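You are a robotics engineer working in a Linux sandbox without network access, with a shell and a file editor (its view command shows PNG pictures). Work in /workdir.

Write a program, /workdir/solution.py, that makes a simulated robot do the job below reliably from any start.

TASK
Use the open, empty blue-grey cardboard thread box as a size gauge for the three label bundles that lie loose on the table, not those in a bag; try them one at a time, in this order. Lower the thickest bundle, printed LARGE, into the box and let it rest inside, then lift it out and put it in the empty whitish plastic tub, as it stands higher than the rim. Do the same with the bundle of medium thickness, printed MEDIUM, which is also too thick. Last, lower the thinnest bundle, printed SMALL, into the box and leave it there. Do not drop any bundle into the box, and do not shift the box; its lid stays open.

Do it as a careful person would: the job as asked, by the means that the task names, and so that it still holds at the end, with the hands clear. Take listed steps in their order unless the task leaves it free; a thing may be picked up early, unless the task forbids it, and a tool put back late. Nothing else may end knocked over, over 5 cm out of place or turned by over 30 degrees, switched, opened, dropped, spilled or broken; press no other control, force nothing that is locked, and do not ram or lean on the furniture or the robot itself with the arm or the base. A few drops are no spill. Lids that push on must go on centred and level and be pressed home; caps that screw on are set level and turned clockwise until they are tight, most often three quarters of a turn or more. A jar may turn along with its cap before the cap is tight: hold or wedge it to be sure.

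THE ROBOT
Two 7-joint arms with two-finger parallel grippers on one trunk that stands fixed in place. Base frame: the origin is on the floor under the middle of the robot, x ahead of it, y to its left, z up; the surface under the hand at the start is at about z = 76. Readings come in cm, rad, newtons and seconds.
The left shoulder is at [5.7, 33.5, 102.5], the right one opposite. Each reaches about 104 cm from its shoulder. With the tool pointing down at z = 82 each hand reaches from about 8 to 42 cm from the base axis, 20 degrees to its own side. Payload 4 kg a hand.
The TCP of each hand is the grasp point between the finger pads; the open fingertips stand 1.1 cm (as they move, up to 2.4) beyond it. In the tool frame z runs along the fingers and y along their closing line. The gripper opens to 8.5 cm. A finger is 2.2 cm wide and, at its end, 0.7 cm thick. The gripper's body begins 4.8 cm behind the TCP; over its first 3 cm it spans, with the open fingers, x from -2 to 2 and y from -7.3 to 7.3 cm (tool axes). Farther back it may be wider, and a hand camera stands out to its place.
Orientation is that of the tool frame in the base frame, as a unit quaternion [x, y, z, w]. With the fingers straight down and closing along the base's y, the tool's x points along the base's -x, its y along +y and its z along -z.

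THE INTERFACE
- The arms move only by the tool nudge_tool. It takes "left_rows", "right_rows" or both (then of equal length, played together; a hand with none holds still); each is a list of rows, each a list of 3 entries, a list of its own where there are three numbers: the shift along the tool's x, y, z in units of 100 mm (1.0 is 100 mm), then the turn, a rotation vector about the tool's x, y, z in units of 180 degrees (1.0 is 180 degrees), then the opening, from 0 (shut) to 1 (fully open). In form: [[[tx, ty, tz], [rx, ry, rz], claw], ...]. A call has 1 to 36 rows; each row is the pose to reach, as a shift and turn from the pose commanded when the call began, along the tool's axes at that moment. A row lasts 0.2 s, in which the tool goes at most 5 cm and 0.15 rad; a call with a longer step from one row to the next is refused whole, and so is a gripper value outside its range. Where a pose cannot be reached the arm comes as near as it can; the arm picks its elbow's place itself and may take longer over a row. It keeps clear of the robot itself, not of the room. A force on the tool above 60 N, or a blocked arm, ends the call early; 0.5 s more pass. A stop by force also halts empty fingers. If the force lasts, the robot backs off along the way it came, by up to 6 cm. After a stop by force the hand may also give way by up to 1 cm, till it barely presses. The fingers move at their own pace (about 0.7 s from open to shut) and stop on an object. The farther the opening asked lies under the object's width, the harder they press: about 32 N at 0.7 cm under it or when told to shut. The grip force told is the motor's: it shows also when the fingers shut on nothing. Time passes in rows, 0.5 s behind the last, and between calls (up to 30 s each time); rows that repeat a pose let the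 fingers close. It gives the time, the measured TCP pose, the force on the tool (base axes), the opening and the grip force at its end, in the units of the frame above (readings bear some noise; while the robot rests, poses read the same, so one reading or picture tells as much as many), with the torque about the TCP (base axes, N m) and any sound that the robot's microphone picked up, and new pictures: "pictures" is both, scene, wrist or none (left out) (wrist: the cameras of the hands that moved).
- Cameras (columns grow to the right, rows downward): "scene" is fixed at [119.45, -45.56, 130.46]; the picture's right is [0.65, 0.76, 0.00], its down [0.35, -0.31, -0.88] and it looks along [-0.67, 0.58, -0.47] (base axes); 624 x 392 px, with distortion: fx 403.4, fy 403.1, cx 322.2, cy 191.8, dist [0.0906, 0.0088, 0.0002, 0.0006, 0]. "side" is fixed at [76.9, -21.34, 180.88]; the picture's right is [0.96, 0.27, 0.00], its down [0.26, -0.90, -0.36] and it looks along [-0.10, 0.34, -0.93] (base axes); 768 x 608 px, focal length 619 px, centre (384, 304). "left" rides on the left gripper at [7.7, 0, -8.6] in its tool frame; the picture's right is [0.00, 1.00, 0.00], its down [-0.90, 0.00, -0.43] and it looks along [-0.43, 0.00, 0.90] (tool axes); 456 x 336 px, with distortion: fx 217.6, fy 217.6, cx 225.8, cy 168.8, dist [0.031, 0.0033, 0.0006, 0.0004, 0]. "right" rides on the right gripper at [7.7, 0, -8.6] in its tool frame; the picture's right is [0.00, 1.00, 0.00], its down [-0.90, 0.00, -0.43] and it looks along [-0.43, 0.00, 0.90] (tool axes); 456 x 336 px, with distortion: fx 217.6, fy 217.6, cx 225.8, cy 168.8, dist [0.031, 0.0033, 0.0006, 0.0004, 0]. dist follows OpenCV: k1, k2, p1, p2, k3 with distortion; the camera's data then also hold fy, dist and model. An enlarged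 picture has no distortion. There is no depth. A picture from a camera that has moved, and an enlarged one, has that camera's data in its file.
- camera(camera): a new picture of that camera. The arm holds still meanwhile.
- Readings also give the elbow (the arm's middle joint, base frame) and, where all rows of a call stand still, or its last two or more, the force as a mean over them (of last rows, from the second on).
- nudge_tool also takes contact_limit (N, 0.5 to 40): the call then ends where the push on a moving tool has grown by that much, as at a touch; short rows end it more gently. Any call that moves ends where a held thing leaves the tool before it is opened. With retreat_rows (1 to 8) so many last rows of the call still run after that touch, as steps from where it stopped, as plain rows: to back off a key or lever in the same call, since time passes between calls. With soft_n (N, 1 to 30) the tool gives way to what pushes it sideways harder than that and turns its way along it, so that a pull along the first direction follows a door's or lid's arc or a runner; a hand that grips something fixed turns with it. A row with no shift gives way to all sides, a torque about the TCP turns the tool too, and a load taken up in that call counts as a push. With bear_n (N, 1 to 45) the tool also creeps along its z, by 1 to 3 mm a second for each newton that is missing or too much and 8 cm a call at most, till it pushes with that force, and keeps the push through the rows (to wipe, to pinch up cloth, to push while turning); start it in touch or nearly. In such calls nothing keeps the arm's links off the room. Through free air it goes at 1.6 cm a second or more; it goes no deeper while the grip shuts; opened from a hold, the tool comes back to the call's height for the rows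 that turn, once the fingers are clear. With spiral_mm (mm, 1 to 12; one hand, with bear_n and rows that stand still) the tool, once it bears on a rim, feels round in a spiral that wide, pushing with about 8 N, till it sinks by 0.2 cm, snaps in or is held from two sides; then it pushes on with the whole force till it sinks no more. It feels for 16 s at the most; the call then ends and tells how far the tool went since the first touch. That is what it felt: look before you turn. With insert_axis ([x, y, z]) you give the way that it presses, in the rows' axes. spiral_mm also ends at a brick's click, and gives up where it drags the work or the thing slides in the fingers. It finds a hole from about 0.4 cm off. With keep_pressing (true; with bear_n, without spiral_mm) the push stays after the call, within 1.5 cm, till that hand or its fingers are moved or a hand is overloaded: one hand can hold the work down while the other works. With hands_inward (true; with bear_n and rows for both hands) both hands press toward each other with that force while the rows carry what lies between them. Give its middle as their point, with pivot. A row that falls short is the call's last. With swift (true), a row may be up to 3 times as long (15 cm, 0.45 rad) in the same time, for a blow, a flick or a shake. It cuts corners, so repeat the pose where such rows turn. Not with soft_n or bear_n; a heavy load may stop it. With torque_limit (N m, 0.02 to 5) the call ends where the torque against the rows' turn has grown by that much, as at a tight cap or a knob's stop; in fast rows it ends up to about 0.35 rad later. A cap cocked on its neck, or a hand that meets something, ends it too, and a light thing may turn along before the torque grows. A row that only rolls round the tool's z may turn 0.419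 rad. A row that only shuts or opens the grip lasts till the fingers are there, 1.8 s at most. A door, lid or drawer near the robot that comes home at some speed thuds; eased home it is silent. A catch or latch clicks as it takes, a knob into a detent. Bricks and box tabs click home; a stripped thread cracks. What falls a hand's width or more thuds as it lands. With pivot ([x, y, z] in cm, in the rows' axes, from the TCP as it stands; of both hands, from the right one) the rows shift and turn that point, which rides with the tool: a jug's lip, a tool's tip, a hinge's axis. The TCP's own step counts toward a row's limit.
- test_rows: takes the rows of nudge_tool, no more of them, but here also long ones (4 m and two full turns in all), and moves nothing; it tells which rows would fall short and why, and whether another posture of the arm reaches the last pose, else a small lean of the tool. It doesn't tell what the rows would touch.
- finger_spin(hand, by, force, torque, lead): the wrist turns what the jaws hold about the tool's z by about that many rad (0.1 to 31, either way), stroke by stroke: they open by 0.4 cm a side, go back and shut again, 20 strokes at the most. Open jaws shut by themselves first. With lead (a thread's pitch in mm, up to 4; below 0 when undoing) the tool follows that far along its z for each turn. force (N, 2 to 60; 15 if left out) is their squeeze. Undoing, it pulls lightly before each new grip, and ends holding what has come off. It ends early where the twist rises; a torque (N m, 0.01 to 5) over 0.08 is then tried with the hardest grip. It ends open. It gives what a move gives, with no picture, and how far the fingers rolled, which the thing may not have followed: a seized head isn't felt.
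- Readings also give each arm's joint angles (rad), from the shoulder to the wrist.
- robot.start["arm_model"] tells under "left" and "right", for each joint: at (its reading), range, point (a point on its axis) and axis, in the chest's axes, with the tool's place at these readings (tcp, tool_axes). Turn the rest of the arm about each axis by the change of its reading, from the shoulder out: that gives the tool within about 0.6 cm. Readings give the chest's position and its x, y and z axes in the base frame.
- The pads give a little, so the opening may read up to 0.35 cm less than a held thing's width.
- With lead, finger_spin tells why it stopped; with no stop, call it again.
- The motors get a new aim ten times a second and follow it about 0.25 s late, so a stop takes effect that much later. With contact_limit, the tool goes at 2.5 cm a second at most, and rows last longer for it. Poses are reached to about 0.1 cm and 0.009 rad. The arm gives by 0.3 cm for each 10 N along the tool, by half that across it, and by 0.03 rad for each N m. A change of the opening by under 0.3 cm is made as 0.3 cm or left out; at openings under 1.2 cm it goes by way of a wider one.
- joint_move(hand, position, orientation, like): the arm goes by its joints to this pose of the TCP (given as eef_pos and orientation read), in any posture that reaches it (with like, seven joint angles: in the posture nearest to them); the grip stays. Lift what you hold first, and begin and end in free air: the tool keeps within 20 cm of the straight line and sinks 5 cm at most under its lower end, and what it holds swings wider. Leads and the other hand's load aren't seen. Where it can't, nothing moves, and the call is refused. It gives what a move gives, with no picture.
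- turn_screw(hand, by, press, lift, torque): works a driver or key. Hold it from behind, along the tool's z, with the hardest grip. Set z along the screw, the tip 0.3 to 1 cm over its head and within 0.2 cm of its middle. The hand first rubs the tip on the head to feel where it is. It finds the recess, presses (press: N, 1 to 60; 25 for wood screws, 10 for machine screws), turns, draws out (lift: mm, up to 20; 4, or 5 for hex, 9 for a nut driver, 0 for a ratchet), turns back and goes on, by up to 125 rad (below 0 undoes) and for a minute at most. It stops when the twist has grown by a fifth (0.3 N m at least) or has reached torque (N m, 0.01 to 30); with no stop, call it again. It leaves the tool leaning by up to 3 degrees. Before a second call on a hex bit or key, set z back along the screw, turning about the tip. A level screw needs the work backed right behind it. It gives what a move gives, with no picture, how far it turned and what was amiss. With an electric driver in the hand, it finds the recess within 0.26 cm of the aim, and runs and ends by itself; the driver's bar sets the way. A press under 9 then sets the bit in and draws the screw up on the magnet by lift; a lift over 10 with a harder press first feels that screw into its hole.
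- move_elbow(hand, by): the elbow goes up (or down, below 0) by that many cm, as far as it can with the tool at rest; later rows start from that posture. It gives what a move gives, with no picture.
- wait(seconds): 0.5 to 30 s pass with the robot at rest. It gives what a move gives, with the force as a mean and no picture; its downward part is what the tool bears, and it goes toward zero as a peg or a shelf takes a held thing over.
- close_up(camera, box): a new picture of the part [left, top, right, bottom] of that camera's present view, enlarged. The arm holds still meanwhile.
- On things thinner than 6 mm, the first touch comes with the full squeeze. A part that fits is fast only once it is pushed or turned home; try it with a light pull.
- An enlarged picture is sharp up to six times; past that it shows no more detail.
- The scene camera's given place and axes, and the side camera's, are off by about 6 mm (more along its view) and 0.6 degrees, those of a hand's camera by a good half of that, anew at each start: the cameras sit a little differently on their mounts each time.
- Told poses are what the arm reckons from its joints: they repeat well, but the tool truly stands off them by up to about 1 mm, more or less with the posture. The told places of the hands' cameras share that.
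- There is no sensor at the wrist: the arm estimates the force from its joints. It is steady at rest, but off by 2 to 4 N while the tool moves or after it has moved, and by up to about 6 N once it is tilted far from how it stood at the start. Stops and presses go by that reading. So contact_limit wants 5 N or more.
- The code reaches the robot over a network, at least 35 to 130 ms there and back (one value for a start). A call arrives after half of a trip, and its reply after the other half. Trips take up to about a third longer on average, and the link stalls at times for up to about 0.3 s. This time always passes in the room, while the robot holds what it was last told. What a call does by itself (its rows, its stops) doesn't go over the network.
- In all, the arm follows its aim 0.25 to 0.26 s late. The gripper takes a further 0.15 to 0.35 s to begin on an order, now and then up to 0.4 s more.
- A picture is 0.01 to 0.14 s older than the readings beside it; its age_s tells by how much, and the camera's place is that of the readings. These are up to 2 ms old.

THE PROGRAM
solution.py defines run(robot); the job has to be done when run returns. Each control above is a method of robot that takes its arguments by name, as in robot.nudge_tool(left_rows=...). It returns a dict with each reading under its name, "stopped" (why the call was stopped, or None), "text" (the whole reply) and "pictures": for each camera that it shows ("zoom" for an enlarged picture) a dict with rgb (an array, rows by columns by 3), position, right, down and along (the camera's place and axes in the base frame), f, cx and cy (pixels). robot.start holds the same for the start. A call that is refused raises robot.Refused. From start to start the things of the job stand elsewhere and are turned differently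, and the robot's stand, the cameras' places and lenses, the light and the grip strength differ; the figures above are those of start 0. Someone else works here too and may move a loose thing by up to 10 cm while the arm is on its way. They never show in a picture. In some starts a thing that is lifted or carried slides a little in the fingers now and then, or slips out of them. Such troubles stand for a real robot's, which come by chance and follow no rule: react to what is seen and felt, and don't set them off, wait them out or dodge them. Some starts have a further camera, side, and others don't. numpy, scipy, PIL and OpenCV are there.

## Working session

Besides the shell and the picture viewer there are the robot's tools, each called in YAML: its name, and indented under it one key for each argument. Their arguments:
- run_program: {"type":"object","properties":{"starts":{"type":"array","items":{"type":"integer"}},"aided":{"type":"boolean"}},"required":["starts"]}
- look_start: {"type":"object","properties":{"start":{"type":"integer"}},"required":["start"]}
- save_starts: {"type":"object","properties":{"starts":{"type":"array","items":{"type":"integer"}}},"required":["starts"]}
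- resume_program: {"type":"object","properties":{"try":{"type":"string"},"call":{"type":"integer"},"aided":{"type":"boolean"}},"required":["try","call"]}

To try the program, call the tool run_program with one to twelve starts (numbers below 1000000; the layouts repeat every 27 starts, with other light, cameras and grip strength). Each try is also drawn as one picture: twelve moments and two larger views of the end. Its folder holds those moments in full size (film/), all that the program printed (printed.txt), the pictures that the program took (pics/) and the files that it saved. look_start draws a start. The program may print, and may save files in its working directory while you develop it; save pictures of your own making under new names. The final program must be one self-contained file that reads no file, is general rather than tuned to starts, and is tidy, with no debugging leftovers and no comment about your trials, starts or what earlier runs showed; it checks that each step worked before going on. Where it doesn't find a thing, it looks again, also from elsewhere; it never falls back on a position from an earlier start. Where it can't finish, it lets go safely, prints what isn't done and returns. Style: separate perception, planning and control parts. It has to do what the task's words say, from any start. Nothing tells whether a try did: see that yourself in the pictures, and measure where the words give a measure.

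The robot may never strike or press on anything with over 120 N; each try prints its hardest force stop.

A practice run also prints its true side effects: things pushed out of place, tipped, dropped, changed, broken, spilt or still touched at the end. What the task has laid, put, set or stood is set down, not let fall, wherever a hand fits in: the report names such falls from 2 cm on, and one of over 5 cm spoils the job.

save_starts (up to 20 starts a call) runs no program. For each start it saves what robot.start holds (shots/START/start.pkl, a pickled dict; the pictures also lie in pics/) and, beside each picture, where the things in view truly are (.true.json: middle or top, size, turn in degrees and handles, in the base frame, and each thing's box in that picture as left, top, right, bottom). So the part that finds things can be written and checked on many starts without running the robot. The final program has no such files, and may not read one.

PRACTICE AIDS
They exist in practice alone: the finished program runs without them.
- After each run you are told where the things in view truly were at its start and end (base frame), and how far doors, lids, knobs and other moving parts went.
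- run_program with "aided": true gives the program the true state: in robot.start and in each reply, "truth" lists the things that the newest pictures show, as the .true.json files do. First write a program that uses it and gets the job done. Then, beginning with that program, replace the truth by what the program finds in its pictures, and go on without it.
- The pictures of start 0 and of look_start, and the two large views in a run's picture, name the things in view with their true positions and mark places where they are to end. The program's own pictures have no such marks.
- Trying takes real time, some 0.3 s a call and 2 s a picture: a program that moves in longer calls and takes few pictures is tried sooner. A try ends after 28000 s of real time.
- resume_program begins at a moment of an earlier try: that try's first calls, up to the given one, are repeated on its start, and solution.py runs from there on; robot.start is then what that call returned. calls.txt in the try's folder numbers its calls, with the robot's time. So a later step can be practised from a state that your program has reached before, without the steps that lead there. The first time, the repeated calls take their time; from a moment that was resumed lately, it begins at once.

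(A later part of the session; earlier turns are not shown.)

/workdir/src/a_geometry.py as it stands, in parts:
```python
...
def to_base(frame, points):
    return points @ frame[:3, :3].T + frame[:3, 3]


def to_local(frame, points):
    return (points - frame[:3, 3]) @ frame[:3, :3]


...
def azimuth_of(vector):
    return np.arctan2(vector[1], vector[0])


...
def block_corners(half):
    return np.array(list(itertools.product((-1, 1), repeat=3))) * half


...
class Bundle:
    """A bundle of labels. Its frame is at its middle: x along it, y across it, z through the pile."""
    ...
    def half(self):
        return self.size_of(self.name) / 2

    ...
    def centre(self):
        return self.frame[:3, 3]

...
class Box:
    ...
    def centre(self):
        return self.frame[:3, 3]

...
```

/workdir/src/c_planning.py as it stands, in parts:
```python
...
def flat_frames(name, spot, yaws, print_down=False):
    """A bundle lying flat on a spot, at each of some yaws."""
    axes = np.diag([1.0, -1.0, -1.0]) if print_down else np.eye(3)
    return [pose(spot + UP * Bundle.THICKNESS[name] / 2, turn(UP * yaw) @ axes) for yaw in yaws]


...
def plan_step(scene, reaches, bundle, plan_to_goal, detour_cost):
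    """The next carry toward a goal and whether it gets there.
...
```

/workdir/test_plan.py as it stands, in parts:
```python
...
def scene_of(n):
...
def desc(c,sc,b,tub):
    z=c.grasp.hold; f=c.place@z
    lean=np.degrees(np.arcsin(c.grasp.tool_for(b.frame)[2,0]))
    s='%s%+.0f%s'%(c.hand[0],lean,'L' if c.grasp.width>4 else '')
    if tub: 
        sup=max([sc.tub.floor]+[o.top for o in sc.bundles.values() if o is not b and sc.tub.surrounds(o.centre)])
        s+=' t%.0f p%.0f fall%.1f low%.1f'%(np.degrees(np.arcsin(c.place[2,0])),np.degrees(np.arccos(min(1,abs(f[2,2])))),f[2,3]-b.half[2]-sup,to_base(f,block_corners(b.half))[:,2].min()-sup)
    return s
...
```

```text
MEDIUM rests in the box, its top 0.4 cm above the rim
MEDIUM lies in the tub
SMALL rests in the box, its top 0.5 cm below the rim
Done: LARGE and MEDIUM are in the tub, SMALL is in the box

start 85: the program ran to its end; ended at 399 s after 231 calls; force stops 0; side effects: none; picture: runs/022_start85/film.png
truly, at the start (base frame, cm): bundle of 200 LARGE labels middle [50.2, 6.1, 77.6], turned 140.0 degrees; top thread box middle [76.6, -19.8, 82.4], turned -89.0 degrees; spare tub middle [76.9, 12.2, 81.9], turned 145.0 degrees; bundle of 150 MEDIUM labels middle [41.5, 15.6, 77.2], turned 137.0 degrees; bundle of 100 SMALL labels middle [31.4, -5.3, 76.8], turned -111.0 degrees; ribbon end of the tied rolls middle [32.5, -31.1, 83.7], its own corners [[37.2, -27.5, 82.7], [27.2, -29.4, 80.8], [26.7, -28.9, 84.2], [37.2, -27.5, 86.2]], 53% lying open; concrete weight middle [43.2, 36.1, 78.6], turned -90.0 degrees; tied label rolls middle [31.7, -26.3, 81.6], turned -90.0 degrees; care label middle [47.5, -27.7, 79.5], its own corners [[50.3, -25.9, 79.4], [47.1, -24.4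, 79.4], [44.7, -29.4, 79.6], [47.9, -30.9, 79.7]], 100% lying open; care label middle [44.9, -26.4, 78.5], its own corners [[42.2, -28.0, 77.5], [44.8, -29.7, 78.8], [47.7, -24.9, 79.4], [44.9, -23.2, 78.0]], 100% lying open; size label middle [47.7, -24.8, 78.7], its own corners [[50.7, -26.1, 78.9], [50.1, -22.6, 78.4], [44.7, -23.7, 78.1], [45.3, -27.0, 78.8]], 100% lying open; size label middle [44.8, -23.8, 78.3], its own corners [[46.2, -20.7, 78.3], [42.8, -21.4, 77.2], [43.5, -26.8, 78.6], [46.8, -26.1, 79.4]], 100% lying open; care label middle [47.5, -24.8, 78.6], its own corners [[46.4, -27.9, 78.9], [49.8, -27.1, 79.1], [48.7, -21.7, 78.2], [45.3, -22.5, 78.0]], 100% lying open; size label middle [44.4, -22.3, 78.1], its own corners [[41.5, -21.0, 77.1], [42.0, -24.5, 77.6], [47.3, -23.5, 79.0], [46.8, -20.1, 78.6]], 100% lying open; care label middle [49.4, -29.1, 79.4], its own corners [[51.0, -26.2, 79.1], [47.5, -26.3, 79.3], [47.7, -31.9, 79.8], [51.2, -31.8, 79.5]], 100% lying open; care label middle [45.6, -19.6, 78.1], its own corners [[42.7, -21.1, 77.5], [45.5, -22.9, 78.4], [48.5, -18.2, 78.6], [45.7, -16.3, 77.8]], 100% lying open
truly, at the end (base frame, cm): bundle of 200 LARGE labels middle [77.6, 12.0, 78.0], turned 76.0 degrees; top thread box middle [76.7, -19.7, 82.4], turned -89.0 degrees; spare tub middle [76.9, 12.2, 81.9], turned 145.0 degrees; bundle of 150 MEDIUM labels middle [78.4, 13.2, 80.8], turned 124.0 degrees; bundle of 100 SMALL labels middle [76.7, -19.7, 82.4], turned 91.0 degrees; ribbon end of the tied rolls middle [32.5, -31.1, 83.7], its own corners [[37.2, -27.5, 82.7], [27.2, -29.4, 80.8], [26.7, -28.9, 84.2], [37.2, -27.5, 86.2]], 53% lying open; fourth label of the ribbon middle [43.1, -50.7, 80.9], its own corners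 [[40.9, -48.7, 80.1], [40.5, -52.2, 80.1], [45.3, -52.8, 80.3], [45.7, -49.3, 80.3]], 99% lying open; label tub middle [52.3, -44.2, 81.9], turned -90.0 degrees; concrete weight middle [43.2, 36.1, 78.6], turned -90.0 degrees; label roll middle [43.1, -50.7, 78.7], turned -97.0 degrees; care label middle [45.9, -32.8, 78.6], its own corners [[49.0, -32.1, 79.7], [46.5, -29.7, 79.5], [42.9, -33.5, 77.4], [45.4, -35.9, 77.7]], 100% lying open; size label middle [48.1, -35.2, 78.0], its own corners [[45.0, -36.2, 77.6], [47.8, -38.0, 76.4], [51.2, -34.1, 78.3], [48.5, -32.4, 79.9]], 100% lying open; brand label middle [43.3, -36.4, 77.1], its own corners [[40.2, -35.6, 76.3], [41.4, -38.9, 76.1], [46.4, -37.1, 77.9], [45.2, -33.9, 78.2]], 100% lying open; third label of the ribbon middle [45.2, -51.0, 77.8], its own corners [[45.8, -49.3, 80.3], [45.3, -52.8, 80.3], [43.2, -52.5, 76.0], [43.7, -49.1, 76.0]], 54% lying open; brand label middle [41.8, -35.4, 76.8], its own corners [[43.6, -38.2, 76.9], [45.0, -35.1, 77.8], [40.1, -32.6, 76.7], [38.6, -35.7, 76.1]], 100% lying open; care label middle [49.4, -29.1, 79.4], its own corners [[51.0, -26.2, 79.1], [47.5, -26.3, 79.3], [47.7, -31.9, 79.8], [51.2, -31.8, 79.5]], 100% lying open
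truly, parts that move: middle thread box lid turns from 0 (shut) to 150 (open) degrees: -0 at the start, -0 to -0 on the way, -0 at the end; top thread box lid turns from 0 (shut) to 150 (open) degrees: 150 at the start, 150 to 150 on the way, 150 at the end; bottom thread box lid turns from 0 (shut) to 150 (open) degrees: -0 at the start, -0 to -0 on the way, -0 at the end
LARGE rests in the box, its top 1.1 cm above the rim
LARGE lies in the tub
MEDIUM rests in the box, its top 0.3 cm above the rim
MEDIUM lies in the tub
SMALL rests in the box, its top 0.5 cm below the rim
Done: LARGE and MEDIUM are in the tub, SMALL is in the box

start 103: the program ran to its end; ended at 457 s after 255 calls; force stops 0; side effects: none; picture: runs/022_start103/film.png
truly, at the start (base frame, cm): bundle of 200 LARGE labels middle [42.1, 1.1, 77.6], turned 175.0 degrees; top thread box middle [81.6, -19.8, 82.4], turned -89.0 degrees; spare tub middle [87.5, 17.5, 81.9], turned -121.0 degrees; bundle of 150 MEDIUM labels middle [45.5, -7.4, 77.2], turned 157.0 degrees; bundle of 100 SMALL labels middle [60.2, 11.7, 76.8], turned -114.0 degrees; ribbon end of the tied rolls middle [37.5, -31.1, 83.7], its own corners [[42.2, -27.5, 82.7], [32.2, -29.4, 80.8], [31.7, -28.9, 84.2], [42.2, -27.5, 86.2]], 53% lying open; tied label rolls middle [36.7, -26.3, 81.6], turned -90.0 degrees; concrete weight middle [48.2, 36.1, 78.6], turned -90.0 degrees; care label middle [52.3, -27.5, 79.5], its own corners [[55.0, -25.6, 79.6], [51.8, -24.2, 79.6], [49.6, -29.3, 79.5], [52.8, -30.7, 79.7]], 100% lying open; care label middle [49.7, -26.3, 78.5], its own corners [[47.1, -28.0, 77.4], [49.8, -29.6, 78.9], [52.3, -24.7, 79.6], [49.7, -23.1, 77.9]], 100% lying open; size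 label middle [49.2, -23.5, 77.9], its own corners [[50.4, -20.4, 78.0], [47.2, -21.3, 76.6], [48.0, -26.6, 78.2], [51.2, -25.7, 79.4]], 100% lying open; size label middle [52.7, -24.8, 78.7], its own corners [[55.7, -26.0, 78.9], [55.1, -22.6, 78.4], [49.7, -23.7, 78.0], [50.3, -27.0, 78.9]], 100% lying open; care label middle [52.5, -24.8, 78.6], its own corners [[51.4, -27.9, 79.0], [54.8, -27.1, 79.1], [53.7, -21.7, 78.1], [50.3, -22.5, 78.0]], 100% lying open; care label middle [49.2, -29.1, 78.1], its own corners [[46.7, -27.3, 77.0], [46.6, -30.8, 77.0], [51.8, -30.9, 79.1], [51.9, -27.4, 79.2]], 100% lying open; size label middle [48.2, -21.9, 77.4], its own corners [[45.4, -20.9, 76.1], [46.0, -24.3, 76.7], [51.1, -22.9, 78.7], [50.4, -19.5, 78.1]], 100% lying open; care label middle [49.5, -19.2, 77.6], its own corners [[46.8, -20.8, 76.8], [49.6, -22.5, 77.9], [52.3, -17.7, 78.4], [49.5, -16.0, 77.3]], 100% lying open
truly, at the end (base frame, cm): bundle of 200 LARGE labels middle [90.4, 17.0, 78.0], turned -98.0 degrees; top thread box middle [81.8, -19.7, 82.4], turned -89.0 degrees; spare tub middle [87.5, 17.5, 81.9], turned -121.0 degrees; bundle of 150 MEDIUM labels middle [89.8, 17.0, 80.8], turned 78.0 degrees; bundle of 100 SMALL labels middle [81.6, -19.6, 82.4], turned -74.0 degrees; ribbon end of the tied rolls middle [37.5, -31.1, 83.7], its own corners [[42.2, -27.5, 82.7], [32.2, -29.4, 80.8], [31.7, -28.9, 84.2], [42.2, -27.5, 86.2]], 53% lying open; fourth label of the ribbon middle [48.1, -50.7, 80.9], its own corners [[45.9, -48.7, 80.1], [45.5, -52.2, 80.1], [50.3, -52.8, 80.3], [50.7, -49.3, 80.3]], 99% lying open; concrete weight middle [48.2, 36.1, 78.6], turned -90.0 degrees; tied label rolls middle [36.7, -26.3, 81.6], turned -90.0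 degrees; label tub middle [57.3, -44.2, 81.9], turned -90.0 degrees; label roll middle [48.1, -50.7, 78.7], turned -97.0 degrees; care label middle [50.9, -32.8, 78.6], its own corners [[53.9, -32.1, 79.8], [51.4, -29.7, 79.5], [47.9, -33.6, 77.4], [50.4, -36.0, 77.7]], 100% lying open; brand label middle [48.1, -36.5, 77.0], its own corners [[45.0, -35.7, 76.3], [46.2, -39.0, 76.1], [51.2, -37.3, 77.8], [50.0, -34.0, 78.1]], 100% lying open; brand label middle [46.7, -35.5, 76.8], its own corners [[48.4, -38.3, 76.8], [49.9, -35.2, 77.8], [45.0, -32.6, 76.7], [43.5, -35.7, 76.1]], 100% lying open; brand label middle [46.5, -35.8, 76.6], its own corners [[49.5, -37.1, 77.1], [48.9, -33.8, 77.8], [43.5, -34.4, 76.1], [44.0, -37.8, 76.0]], 100% lying open; third label of the ribbon middle [50.2, -51.0, 77.8], its own corners [[50.8, -49.3, 80.3], [50.3, -52.8, 80.3], [48.2, -52.5, 76.0], [48.7, -49.1, 76.0]], 54% lying open
truly, parts that move: top thread box lid turns from 0 (shut) to 150 (open) degrees: 150 at the start, 150 to 150 on the way, 150 at the end; middle thread box lid turns from 0 (shut) to 150 (open) degrees: -0 at the start, -0 to -0 on the way, -0 at the end; bottom thread box lid turns from 0 (shut) to 150 (open) degrees: -0 at the start, -0 to -0 on the way, -0 at the end
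LARGE rests in the box, its top 1.1 cm above the rim
LARGE lies in the tub
MEDIUM rests in the box, its top 0.3 cm above the rim
MEDIUM lies in the tub
SMALL rests in the box, its top 0.5 cm below the rim
Done: LARGE and MEDIUM are in the tub, SMALL is in the box
```

```bash
cd /workdir; ls runs/022_start65/pics | grep png | tr '\n' ' '; echo; ls runs/022_start62/pics | grep png | tr '\n' ' '; cat runs/022_start65/pics/$(ls runs/022_start65/pics | grep json | tail -1) | head -c 600
```

```text
000_left.png 000_right.png 000_scene.png 000_side.png 005_left.png 009_left.png 012_left.png 016_left.png 020_left.png 026_right.png 030_right.png 033_right.png 037_right.png 041_right.png 045_right.png 048_right.png 052_right.png 056_right.png 059_right.png 063_right.png 067_right.png 070_right.png 074_right.png 080_right.png 090_right.png 099_right.png 102_right.png 105_right.png 110_right.png 128_left.png 131_left.png 134_left.png 138_left.png 141_left.png 144_left.png 150_left.png 159_left.png 164_left.png 172_left.png 175_left.png 178_left.png 183_right.png 186_right.png 189_right.png 194_right.png 203_right.png 210_right.png 214_right.png 217_right.png 221_right.png 229_right.png 233_right.png 241_right.png 244_right.png 247_right.png 251_right.png 254_right.png 257_right.png 263_right.png 273_right.png 280_right.png 283_right.png 287_right.png 
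000_left.png 000_right.png 000_scene.png 000_side.png 005_left.png 009_left.png 012_left.png 016_left.png 020_left.png 026_right.png 030_right.png 033_right.png 037_right.png 041_right.png 045_right.png 048_right.png 052_right.png 057_left.png 061_left.png 064_left.png 072_left.png 084_left.png 093_left.png 096_left.png 099_left.png 104_left.png 112_left.png 117_left.png 126_left.png 129_left.png 132_left.png 137_right.png 140_right.png 143_right.png 148_right.png 157_right.png 165_right.png 168_right.png 172_right.png 176_right.png 185_right.png 188_right.png 196_right.png 199_right.png 202_right.png 206_right.png 209_right.png 212_right.png 215_right.png 218_right.png 221_right.png 226_left.png 229_left.png 232_left.png 236_left.png 239_left.png 243_right.png 247_right.png 250_right.png 253_right.png 256_right.png 260_right.png 263_right.png 266_right.png 269_right.png 272_right.png 275_right.png 280_left.png 283_left.png 286_left.png 289_left.png 293_left.png 297_right.png 300_right.png 303_right.png 307_right.png 310_right.png 313_right.png 316_right.png 319_right.png 322_right.png 326_right.png 329_right.png 333_left.png 336_left.png 340_left.png 343_left.png 346_left.png 350_right.png 353_right.png 357_right.png 360_right.png 363_right.png 366_right.png 369_right.png 372_right.png 378_right.png 386_right.png 394_right.png 397_right.png 400_right.png {"position": [74.89, -27.81, 109.21], "right": [0.1858, -0.9826, 0.003], "down": [-0.9826, -0.1858, 0.0118], "along": [-0.011, -0.0052, -0.9999], "f": 217.6, "cx": 225.8, "cy": 168.8, "fy": 217.6, "dist": [0.031, 0.0033, 0.0006, 0.0004, 0], "model": "radial", "age_s": 0.018}
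```

```bash
cd /workdir && python3 - <<'E'
from PIL import Image
rows=[('022_start65',['175_left','229_right','233_right','244_right']),('022_start62',['129_left','185_right','188_right','199_right'])]
W,H=456,336
im=Image.new('RGB',(W*4,H*2))
for i,(r,ns) in enumerate(rows):
    for j,n in enumerate(ns):
        im.paste(Image.open(f'runs/{r}/pics/{n}.png'),(j*W,i*H))
im.save('/tmp/tumble.png')
E
```

```text
(no output)
```

View /tmp/tumble.png

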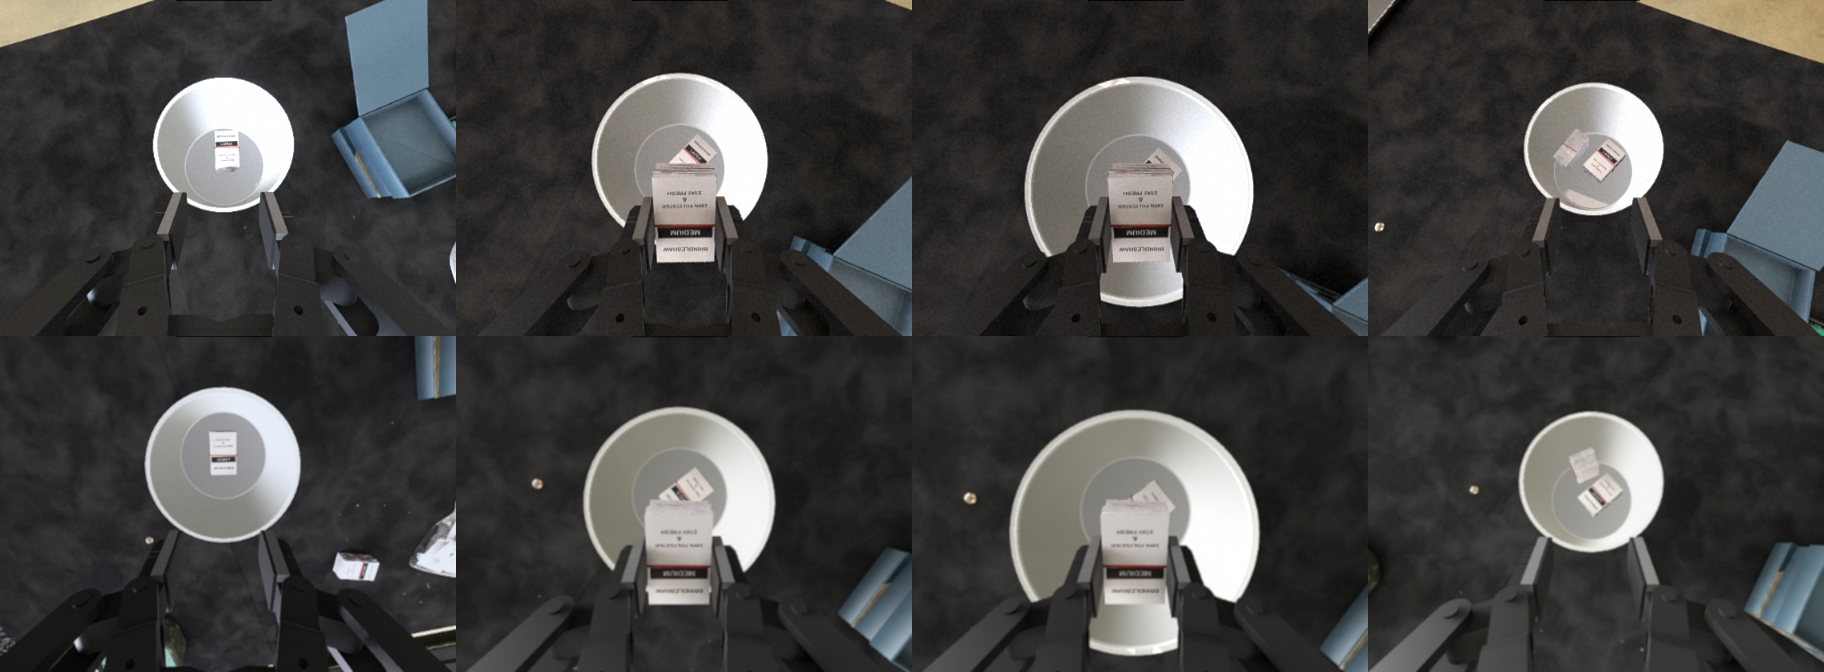

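```bash
cd /workdir && cat test_plan.py; echo -----; cat mc_plan.py; echo -----; cat tab.py; grep -n "seat_in_tub" src/*.py; grep -h "PRINT\|let_go" runs/014_start{9,14,17}/trace.txt | cut -c1-150 | head -40
```

```text
import sys,pickle,time
exec(open('src/a_geometry.py').read()+open('src/b_perception.py').read()+open('src/c_planning.py').read())
from tab import truth
def scene_of(n):
    T=truth(n); s=pickle.load(open(f'shots/{n}/start.pkl','rb'))
    B={}
    for k,t in T.items():
        if k.startswith('bundle'):
            nm=k.split()[3]; B[nm]=Bundle(nm,pose(t['centre'],turn(UP*rad(t['yaw']+90))))
    sc=Scene(box_at(np.append(np.array(T['top thread box']['centre'])+1.2*UP,rad(1))),Tub(np.array(T['spare tub']['centre'])+5.9*UP),B)
    tb=grid(*WORK_AREA,1.0,TABLE_Z); r=np.array(T['tied label rolls']['centre'])
    H=np.where(np.linalg.norm((tb-r)[...,:2],axis=-1)<6,12,0)+np.where(np.linalg.norm((tb-r-[18,-1,0])[...,:2],axis=-1)<12.5,6,0)
    sc.set_clutter(tb,H)
    return sc,{h:Reach.from_start(s,h) for h in SIDES}
def desc(c,sc,b,tub):
    z=c.grasp.hold; f=c.place@z
    lean=np.degrees(np.arcsin(c.grasp.tool_for(b.frame)[2,0]))
    s='%s%+.0f%s'%(c.hand[0],lean,'L' if c.grasp.width>4 else '')
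    if tub: 
        sup=max([sc.tub.floor]+[o.top for o in sc.bundles.values() if o is not b and sc.tub.surrounds(o.centre)])
        s+=' t%.0f p%.0f fall%.1f low%.1f'%(np.degrees(np.arcsin(c.place[2,0])),np.degrees(np.arccos(min(1,abs(f[2,2])))),f[2,3]-b.half[2]-sup,to_base(f,block_corners(b.half))[:,2].min()-sup)
    return s
if __name__=='__main__':
  for n in map(int,sys.argv[1:]):
    sc,R=scene_of(n); t0=time.time(); out=''
    for nm in Bundle.THICKNESS:
        out+=' | '+nm[0]+':'
        for goal in (plan_to_box,plan_to_tub)[:1 if nm=='SMALL' else 2]:
            for k in range(3):
                b=sc.bundles[nm]
                c,done=plan_step(sc,R,b,goal,1.2 if k==0 else 3)
                if c is None: out+=' NONE'; break
                out+=' '+desc(c,sc,b,done and goal is plan_to_tub)+(';' if done else '>')
                f=c.place@c.grasp.hold
                if done and goal is plan_to_tub: f=pose([f[0,3],f[1,3],sc.tub.floor+b.half[2]])
                sc.bundles[nm]=Bundle(nm,f)
                if done: break
    print(n,out,'%.0fs'%(time.time()-t0),flush=True)
-----
from test_plan import *
rng=np.random.default_rng(int(sys.argv[1]))
def chain(sc,R,names):
    out='';worst=0
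    for nm in names:
        out+=' | '+nm[0]+':'
        for goal in (plan_to_box,plan_to_tub)[:1 if nm=='SMALL' else 2]:
            for k in range(3):
                b=sc.bundles[nm]
                c,done=plan_step(sc,R,b,goal,1.2+2*k)
                if c is None: return out+' NONE',99
                worst=max(worst,c.cost)
                out+=' '+desc(c,sc,b,done and goal is plan_to_tub)+(';' if done else '>')
                f=c.place@c.grasp.hold
                if done and goal is plan_to_tub: f=pose([f[0,3],f[1,3],sc.tub.floor+b.half[2]])
                sc.bundles[nm]=Bundle(nm,f)
                if done: break
    return out,worst
ring=np.array([direction(a) for a in np.linspace(0,6.28,24)])
for it in range(int(sys.argv[2])):
    n=int(rng.integers(26)); sc,R=scene_of(n)
    what=rng.choice(['LARGE','MEDIUM','SMALL','tub'])
    for _ in range(100):
        d=rng.uniform(5,10)*direction(rng.uniform(0,6.3))
        if what=='tub':
            t=Tub(sc.tub.centre+d); pts=np.vstack([t.centre+7.3*ring-z*UP for z in (0,3,6,9,11)])
            room=min([sc.box.distance(pts).min(),sc.clutter_distance(pts).min()]+[np.linalg.norm((b.corners-t.centre)[:,:2],axis=1).min()-7.3 for b in sc.bundles.values()])
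            if room>1: sc.tub=t; pos=t.centre; break
        else:
            b=sc.bundles[what]; b=Bundle(what,pose(b.centre+d,turn(UP*rng.uniform(-.5,.5))@b.frame[:3,:3]))
            pts=outline(b.corners[[1,3,7,5]],0.5)[0]; pts=np.vstack([pts+z*UP for z in (0,3,6,9)])
            room=min([x.distance(pts).min() for x in [sc.box,sc.tub]+sc.other_bundles(what)]+[sc.clutter_distance(pts).min()])
            if room>1 and not sc.tub.surrounds(b.centre) and b.centre[0]>30: sc.bundles[what]=b; pos=b.centre; break
    out,worst=chain(sc,R,list(Bundle.THICKNESS))
    print('BAD' if worst>6 else 'ok',n,what,np.round(pos[:2],1),'room %.1f worst %.1f'%(room,worst),out,flush=True)
-----
import pickle,json,numpy as np,glob,os,sys
def truth(n):
    T={}
    for f in glob.glob(f'shots/{n}/pics/*.true.json'):
        for t in json.load(open(f))['things']:
            T.setdefault(t['name'],t)
    return T
if __name__=='__main__':
  names=set()
  for n in sorted(int(x) for x in os.listdir('shots')):
    s=pickle.load(open(f'shots/{n}/start.pkl','rb'))
    T=truth(n); names|=set(T)
    print(n,list(s['pictures']),s['left_eef_pos'],s['right_eef_pos'],s['chest position'], np.round(s['pictures']['scene']['position']))
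    for k,t in T.items():
        if 'bundle' in k or 'box' in k or 'tub' in k:
            print('    ',k,t.get('centre'),t.get('size'),t.get('yaw'),t.get('foot_top_z'))
  print(names)
src/c_planning.py:153:    def seat_in_tub(self, without):
src/c_planning.py:302:    *middle, support = scene.seat_in_tub(without=name)
src/e_task.py:245:            if not touched or arm.carried.centre[2] < self.scene.seat_in_tub(arm.load.name)[2] + 5.5:
src/e_task.py:330:        changed = area > self.print_area + 0.4 or (area > 0.4 and mark[2] > scene.seat_in_tub(name)[2] + 1.2)
PRINT (0.0, array([73.08813365,  6.56552124, 87.80108596]))
66 t126 r let_go/let_go/set_opening 1 [ 76.38 -19.74  84.68] err 0.15 0.0 gap 4.49 F [0.1, 0.6, 0.0] J [0.2, 1.1, -0.0, 0.7, -0.0, 1.2, 0.1] lb 1.20  
67 t127 r let_go/let_go/move 3 [ 76.33 -19.88  89.96] err 0.12 0.2 gap 4.49 F [0.3, 0.1, 0.1] J [0.2, 1.0, -0.0, 0.6, 0.0, 1.3, 0.1] lb 1.32  
95 t169 r let_go/let_go/set_opening 1 [74.21  7.33 82.41] err 0.04 0.6 gap 4.39 F [0.4, -1.0, 0.6] J [0.5, 1.3, -0.0, 0.4, 0.0, 1.2, 0.0] lb 1.21  
96 t171 r let_go/let_go/move 6 [71.41  5.47 94.85] err 0.08 0.3 gap 4.39 F [-0.6, -0.4, 0.7] J [0.5, 1.0, -0.0, 0.5, 0.0, 1.3, 0.0] lb 1.34  
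PRINT (np.float64(1.2100000000000002), array([73.11514284,  6.43123117, 79.53175061]))
236 t433 r let_go/let_go/set_opening 1 [ 76.28 -19.85  85.03] err 0.17 0.0 gap 4.49 F [-0.9, -0.2, -0.1] J [0.2, 1.1, -0.1, 0.7, 0.1, 1.2, 0.1] lb 1.2
237 t434 r let_go/let_go/move 3 [ 76.23 -19.74  89.64] err 0.15 0.2 gap 4.49 F [-0.7, 0.4, 0.2] J [0.2, 1.0, -0.1, 0.6, 0.1, 1.3, 0.1] lb 1.32  
265 t475 r let_go/let_go/set_opening 1 [73.63  6.93 82.99] err 0.01 0.1 gap 4.39 F [0.1, 0.0, 1.1] J [0.5, 1.2, -0.1, 0.5, 0.1, 1.2, -0.0] lb 1.17  
266 t477 r let_go/let_go/move 5 [71.22  5.53 93.53] err 0.04 0.5 gap 4.39 F [-0.3, -0.5, 0.3] J [0.5, 1.0, -0.1, 0.6, 0.1, 1.3, -0.0] lb 1.28  
PRINT (np.float64(1.3000000000000003), array([73.44848617,  6.65602384, 81.9710487 ]))
308 t540 r let_go/let_go/set_opening 1 [ 76.28 -19.85  84.27] err 0.13 0.0 gap 4.39 F [-0.4, -0.4, -0.6] J [0.1, 1.1, -0.1, 0.7, 0.1, 1.2, 0.1] lb 1.1
309 t542 r let_go/let_go/move 3 [ 76.33 -19.79  89.59] err 0.07 0.1 gap 4.39 F [-1.0, -0.4, -0.8] J [0.2, 1.0, -0.1, 0.6, 0.1, 1.3, 0.1] lb 1.31  
PRINT (0.0, array([73.57809564, 11.30134704, 87.81355571]))
90 t149 r let_go/let_go/set_opening 1 [ 76.37 -19.75  84.7 ] err 0.02 0.0 gap 4.49 F [-0.4, 0.8, 1.5] J [0.1, 1.1, -0.2, 0.7, 0.1, 1.2, 0.0] lb 1.22  
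91 t150 r let_go/let_go/move 3 [ 76.45 -19.7   89.92] err 0.07 0.1 gap 4.49 F [0.0, -1.5, 0.6] J [0.1, 1.1, -0.2, 0.6, 0.1, 1.3, 0.1] lb 1.35  
113 t191 r let_go/let_go/set_opening 1 [57.84 -2.97 79.19] err 0.00 0.0 gap 4.35 F [-1.5, 0.3, 1.8] J [0.5, 0.9, -0.1, 1.4, 0.2, 0.8, -0.7] lb 0.79  
114 t192 r let_go/let_go/move 3 [57.88 -3.07 84.27] err 0.08 0.1 gap 4.35 F [-0.4, 0.1, -0.2] J [0.5, 0.8, -0.1, 1.4, 0.1, 0.9, -0.6] lb 0.89  
144 t245 l let_go/let_go/set_opening 1 [74.04 11.1  82.07] err 0.01 0.0 gap 4.49 F [-1.7, -0.1, 0.6] J [0.3, 1.1, 0.1, 0.7, -0.1, 1.3, 0.1] lb 1.25  
145 t247 l let_go/let_go/move 6 [73.04 11.44 94.58] err 0.04 0.4 gap 4.49 F [-2.1, 0.7, 0.0] J [0.3, 1.0, 0.1, 0.5, -0.1, 1.5, 0.0] lb 1.56  
PRINT (np.float64(2.2500000000000004), array([74.94167623, 10.83724561, 79.72084914]))
179 t309 r let_go/let_go/set_opening 1 [ 76.42 -19.76  84.23] err 0.15 0.0 gap 4.39 F [-0.1, 0.3, 1.0] J [0.2, 1.1, -0.1, 0.7, 0.0, 1.2, 0.1] lb 1.21 
180 t310 r let_go/let_go/move 3 [ 76.4  -19.82  89.6 ] err 0.09 0.3 gap 4.39 F [-0.7, -0.2, -0.7] J [0.2, 1.1, -0.1, 0.6, 0.0, 1.3, 0.1] lb 1.36  
208 t353 r let_go/let_go/set_opening 1 [74.48 11.93 83.33] err 0.01 0.1 gap 4.49 F [-1.8, -1.4, 1.8] J [0.6, 1.3, -0.1, 0.4, 0.1, 1.1, -0.0] lb 1.15  
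209 t356 r let_go/let_go/move 5 [71.24  9.82 93.55] err 0.16 0.2 gap 4.49 F [-2.2, 0.1, 2.2] J [0.6, 1.0, -0.1, 0.6, 0.1, 1.2, -0.0] lb 1.20  
PRINT (np.float64(1.8300000000000003), array([75.48559552, 12.39695951, 81.95999347]))
243 t411 r let_go/let_go/set_opening 1 [ 77.81 -19.38  84.27] err 0.07 0.0 gap 4.39 F [-1.2, 0.1, 0.4] J [0.1, 1.1, -0.2, 0.6, 0.1, 1.3, 0.1] lb 1.30 
244 t412 r let_go/let_go/move 3 [ 77.85 -19.36  89.51] err 0.03 0.3 gap 4.39 F [-0.8, -0.1, 0.9] J [0.1, 1.1, -0.2, 0.5, 0.1, 1.4, 0.1] lb 1.41  
PRINT (0.0, array([81.00383686, -3.56365932, 88.06279843]))
73 t133 l let_go/let_go/set_opening 1 [62.    2.99 79.21] err 0.01 0.4 gap 4.39 F [1.0, -0.2, -0.5] J [0.6, 1.0, 0.2, 1.0, -0.2, 1.1, -0.4] lb 1.10  
74 t135 l let_go/let_go/move 3 [62.    2.99 84.17] err 0.01 0.0 gap 4.39 F [1.3, 0.8, -1.0] J [0.6, 1.0, 0.2, 1.0, -0.2, 1.2, -0.4] lb 1.19  
100 t187 r let_go/let_go/set_opening 1 [ 81.38 -19.7   84.62] err 0.16 0.0 gap 4.39 F [-0.3, 1.2, 0.3] J [0.2, 1.1, 0.2, 0.7, -0.2, 1.1, 0.2] lb 1.10 
101 t189 r let_go/let_go/move 3 [ 81.27 -19.63  89.9 ] err 0.11 0.2 gap 4.39 F [-1.0, 0.9, 0.0] J [0.2, 1.1, 0.2, 0.6, -0.2, 1.3, 0.2] lb 1.24  
131 t235 r let_go/let_go/set_opening 1 [82.76 -2.85 82.92] err 0.01 0.5 gap 4.39 F [-0.8, -0.1, 0.1] J [0.4, 1.3, 0.1, 0.3, -0.1, 1.2, 0.0] lb 1.16  
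132 t237 r let_go/let_go/move 6 [78.79 -4.43 94.48] err 0.09 0.1 gap 4.39 F [-0.7, 1.5, 0.8] J [0.4, 1.0, 0.2, 0.6, -0.2, 1.2, 0.1] lb 1.20  
PRINT (np.float64(1.6100000000000003), array([84.13573394, -2.5378829 , 79.71912287]))
190 t320 r let_go/let_go/set_opening 1 [ 81.3  -19.62  84.48] err 0.07 0.0 gap 4.39 F [0.4, 0.6, 0.8] J [0.2, 1.1, 0.1, 0.7, -0.2, 1.1, 0.2] lb 1.09  
191 t321 r let_go/let_go/move 3 [ 81.25 -19.71  89.77] err 0.08 0.2 gap 4.39 F [-0.9, 0.2, -0.2] J [0.2, 1.1, 0.1, 0.6, -0.2, 1.2, 0.2] lb 1.21  
221 t365 r let_go/let_go/set_opening 1 [82.6  -2.84 83.16] err 0.00 0.0 gap 4.39 F [0.0, -0.1, 1.3] J [0.4, 1.3, 0.1, 0.3, -0.1, 1.2, 0.0] lb 1.16  
222 t367 r let_go/let_go/move 5 [79.03 -4.35 93.72] err 0.07 0.3 gap 4.39 F [-1.1, 1.3, -0.2] J [0.4, 1.0, 0.1, 0.6, -0.1, 1.2, 0.0] lb 1.20  
```

```bash
cd /workdir && cat > test_stack.py <<'E'
from test_plan import *
def chain(sc,R):
    out=''
    for nm in ('LARGE','MEDIUM'):
        out+=' | '+nm[0]+':'
        for goal in (plan_to_box,plan_to_tub):
            for k in range(3):
                b=sc.bundles[nm]
                c,done=plan_step(sc,R,b,goal,1.2+2*k)
                if c is None: return out+' NONE'
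                f=c.place@c.grasp.hold
                if goal is plan_to_tub: out+=' '+desc(c,sc,b,done)+(';' if done else '>')
                if done and goal is plan_to_tub:
                    if nm=='MEDIUM':
                        L=sc.bundles['LARGE']; low=to_base(f,block_corners(b.half))[:,2].min()-L.top
                        z=c.place[:3,2]; rel=f[:3,3]-max(-low,0)/-z[2]*z
                        o=to_local(L.frame,rel)[:2]
                        out+=' off %.1f %.1f margin %.1f cost %.1f'%(*o,(L.half[:2]-abs(o)).min(),c.cost)
                    f=flat_frames(nm,np.array([f[0,3],f[1,3],sc.tub.floor]),[azimuth_of(f[:3,0])])[0]
                sc.bundles[nm]=Bundle(nm,f)
                if done: break
    return out
for n in map(int,sys.argv[1:]):
    sc,R=scene_of(n); print(n,np.round(sc.tub.centre[:2]),chain(sc,R),flush=True)
E
nproc; seq 0 26 | OMP_NUM_THREADS=1 xargs -P 4 -n 7 python3 test_stack.py | sort -n > /tmp/before.txt; cat /tmp/before.txt
```

```text
2
0 [81. 25.]  | L: r+15> l-7 t10 p18 fall1.4 low0.7; | M: r+15> l+7 t10 p2 fall0.2 low0.1; off 0.7 -0.0 margin 1.7 cost 0.4
1 [87.  6.]  | L: r+15> l+22 t30 p7 fall3.9 low3.5; | M: r+15> l+0 t35 p35 fall1.3 low-0.1; off -0.1 0.0 margin 1.7 cost 1.2
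2 [59. 16.]  | L: r+8 t5 p2 fall1.6 low1.4; | M: r+8 t5 p2 fall-0.4 low-0.5; off -0.0 -0.0 margin 1.7 cost 0.2
3 [92. 13.]  | L: r+15> l+7 t35 p27 fall3.7 low2.5; | M: r+15> l+0 t40 p40 fall1.9 low0.3; off 0.5 -0.0 margin 1.7 cost 1.5
4 [77. 12.]  | L: r+7> l+0 t10 p10 fall1.4 low0.9; | M: r+7> l+7 t10 p2 fall0.2 low0.1; off -0.3 -0.0 margin 1.7 cost 0.2
5 [70. 10.]  | L: r+15 t15 p0 fall2.0 low2.0; | M: r+15 t15 p0 fall-0.0 low-0.0; off -0.1 0.0 margin 1.7 cost 0.4
6 [89. 18.]  | L: r+8> l+0 t30 p30 fall2.9 low1.7; | M: r+8> l+15 t30 p15 fall0.7 low-0.0; off 0.1 -0.0 margin 1.7 cost 1.0
7 [91. 12.]  | L: r+15> l+7 t35 p27 fall3.7 low2.5; | M: r+15> l+0 t35 p35 fall1.6 low0.2; off -0.4 -0.0 margin 1.7 cost 1.3
8 [73. 11.]  | L: r+8> l+7 t5 p2 fall1.6 low1.4; | M: r+7 t20 p13 fall0.5 low-0.1; off 0.5 1.4 margin 0.4 cost 0.9
9 [73.  7.]  | L: r+8 t15 p8 fall1.8 low1.5; | M: r+15 t15 p0 fall0.1 low0.1; off 0.8 0.0 margin 1.7 cost 0.5
10 [76. 31.]  | L: r+8> l+0 t5 p5 fall1.6 low1.3; | M: r+8> l+7 t5 p2 fall-0.4 low-0.5; off -0.2 0.0 margin 1.7 cost 0.1
11 [84.  3.]  | L: r+8> l+22 t30 p8 fall3.0 low2.7; | M: r+8 t30 p23 fall1.9 low0.9; off -1.0 1.4 margin 0.4 cost 1.8
12 [61.  4.]  | L: r+8 t0 p7 fall1.5 low1.2; | M: r+8 t5 p2 fall0.1 low-0.0; off 0.2 -0.0 margin 1.7 cost 0.1
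13 [77.  4.]  | L: r+7> l+0 t15 p15 fall1.6 low1.0; | M: r+15 t20 p5 fall0.5 low0.3; off -0.6 -1.3 margin 0.4 cost 0.9
14 [74. 11.]  | L: r+8> l+0 t5 p5 fall1.6 low1.3; | M: r+8 t20 p13 fall0.5 low-0.1; off 0.4 1.4 margin 0.4 cost 1.0
15 [80. 12.]  | L: r+8> l+0 t15 p15 fall1.6 low1.0; | M: r+8> l+15 t15 p0 fall0.1 low0.1; off 0.7 0.0 margin 1.7 cost 0.4
16 [75. 12.]  | L: r+15> l+0 t10 p10 fall1.4 low0.9; | M: r+15 t25 p10 fall0.8 low0.3; off -1.1 -1.8 margin -0.0 cost 1.3
17 [81. -4.]  | L: r+15 t20 p5 fall2.5 low2.2; | M: r+15 t20 p5 fall0.1 low-0.2; off -0.1 -0.0 margin 1.7 cost 0.7
18 [73. 23.]  | L: r+7> l+0 t0 p0 fall1.5 low1.5; | M: r+8> l+0 t0 p0 fall-0.3 low-0.3; off 0.0 0.0 margin 1.8 cost 0.0
19 [87. 33.]  | L: r+8> l-7 t20 p27 fall1.8 low0.7; | M: r+8> l+7 t20 p12 fall0.5 low-0.1; off 0.4 0.0 margin 1.7 cost 0.7
20 [76.  3.]  | L: r+7 t20 p13 fall1.9 low1.3; | M: r+22 t20 p2 fall0.1 low-0.0; off -0.7 -0.0 margin 1.7 cost 0.7
21 [87. 17.]  | L: r+8> l-7 t25 p32 fall2.2 low0.9; | M: r+8> l+7 t25 p18 fall0.7 low-0.0; off 0.4 -0.0 margin 1.7 cost 0.8
22 [88. 18.]  | L: r+15> l-7 t25 p32 fall2.2 low0.9; | M: r+15> l+7 t25 p18 fall0.7 low-0.0; off -0.4 -0.0 margin 1.7 cost 0.9
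23 [89. 13.]  | L: r+15> l-7 t30 p37 fall2.8 low1.4; | M: r+15> l-7 t30 p37 fall1.5 low0.1; off 0.4 -0.0 margin 1.7 cost 1.2
24 [77.  9.]  | L: r+15> l+0 t10 p10 fall1.4 low0.9; | M: r+15 t25 p10 fall0.8 low0.3; off -1.1 -1.7 margin 0.0 cost 1.3
25 [77. 14.]  | L: r+15> l+0 t10 p10 fall1.4 low0.9; | M: r+15> l+7 t10 p2 fall0.2 low0.1; off -0.3 0.0 margin 1.7 cost 0.2Traceback (most recent call last):
  File "/workdir/test_stack.py", line 24, in <module>
    sc,R=scene_of(n); print(n,np.round(sc.tub.centre[:2]),chain(sc,R),flush=True)
         ~~~~~~~~^^^
  File "/workdir/test_plan.py", line 11, in scene_of
    tb=grid(*WORK_AREA,1.0,TABLE_Z); r=np.array(T['tied label rolls']['centre'])
                                                ~^^^^^^^^^^^^^^^^^^^^
KeyError: 'tied label rolls'
```

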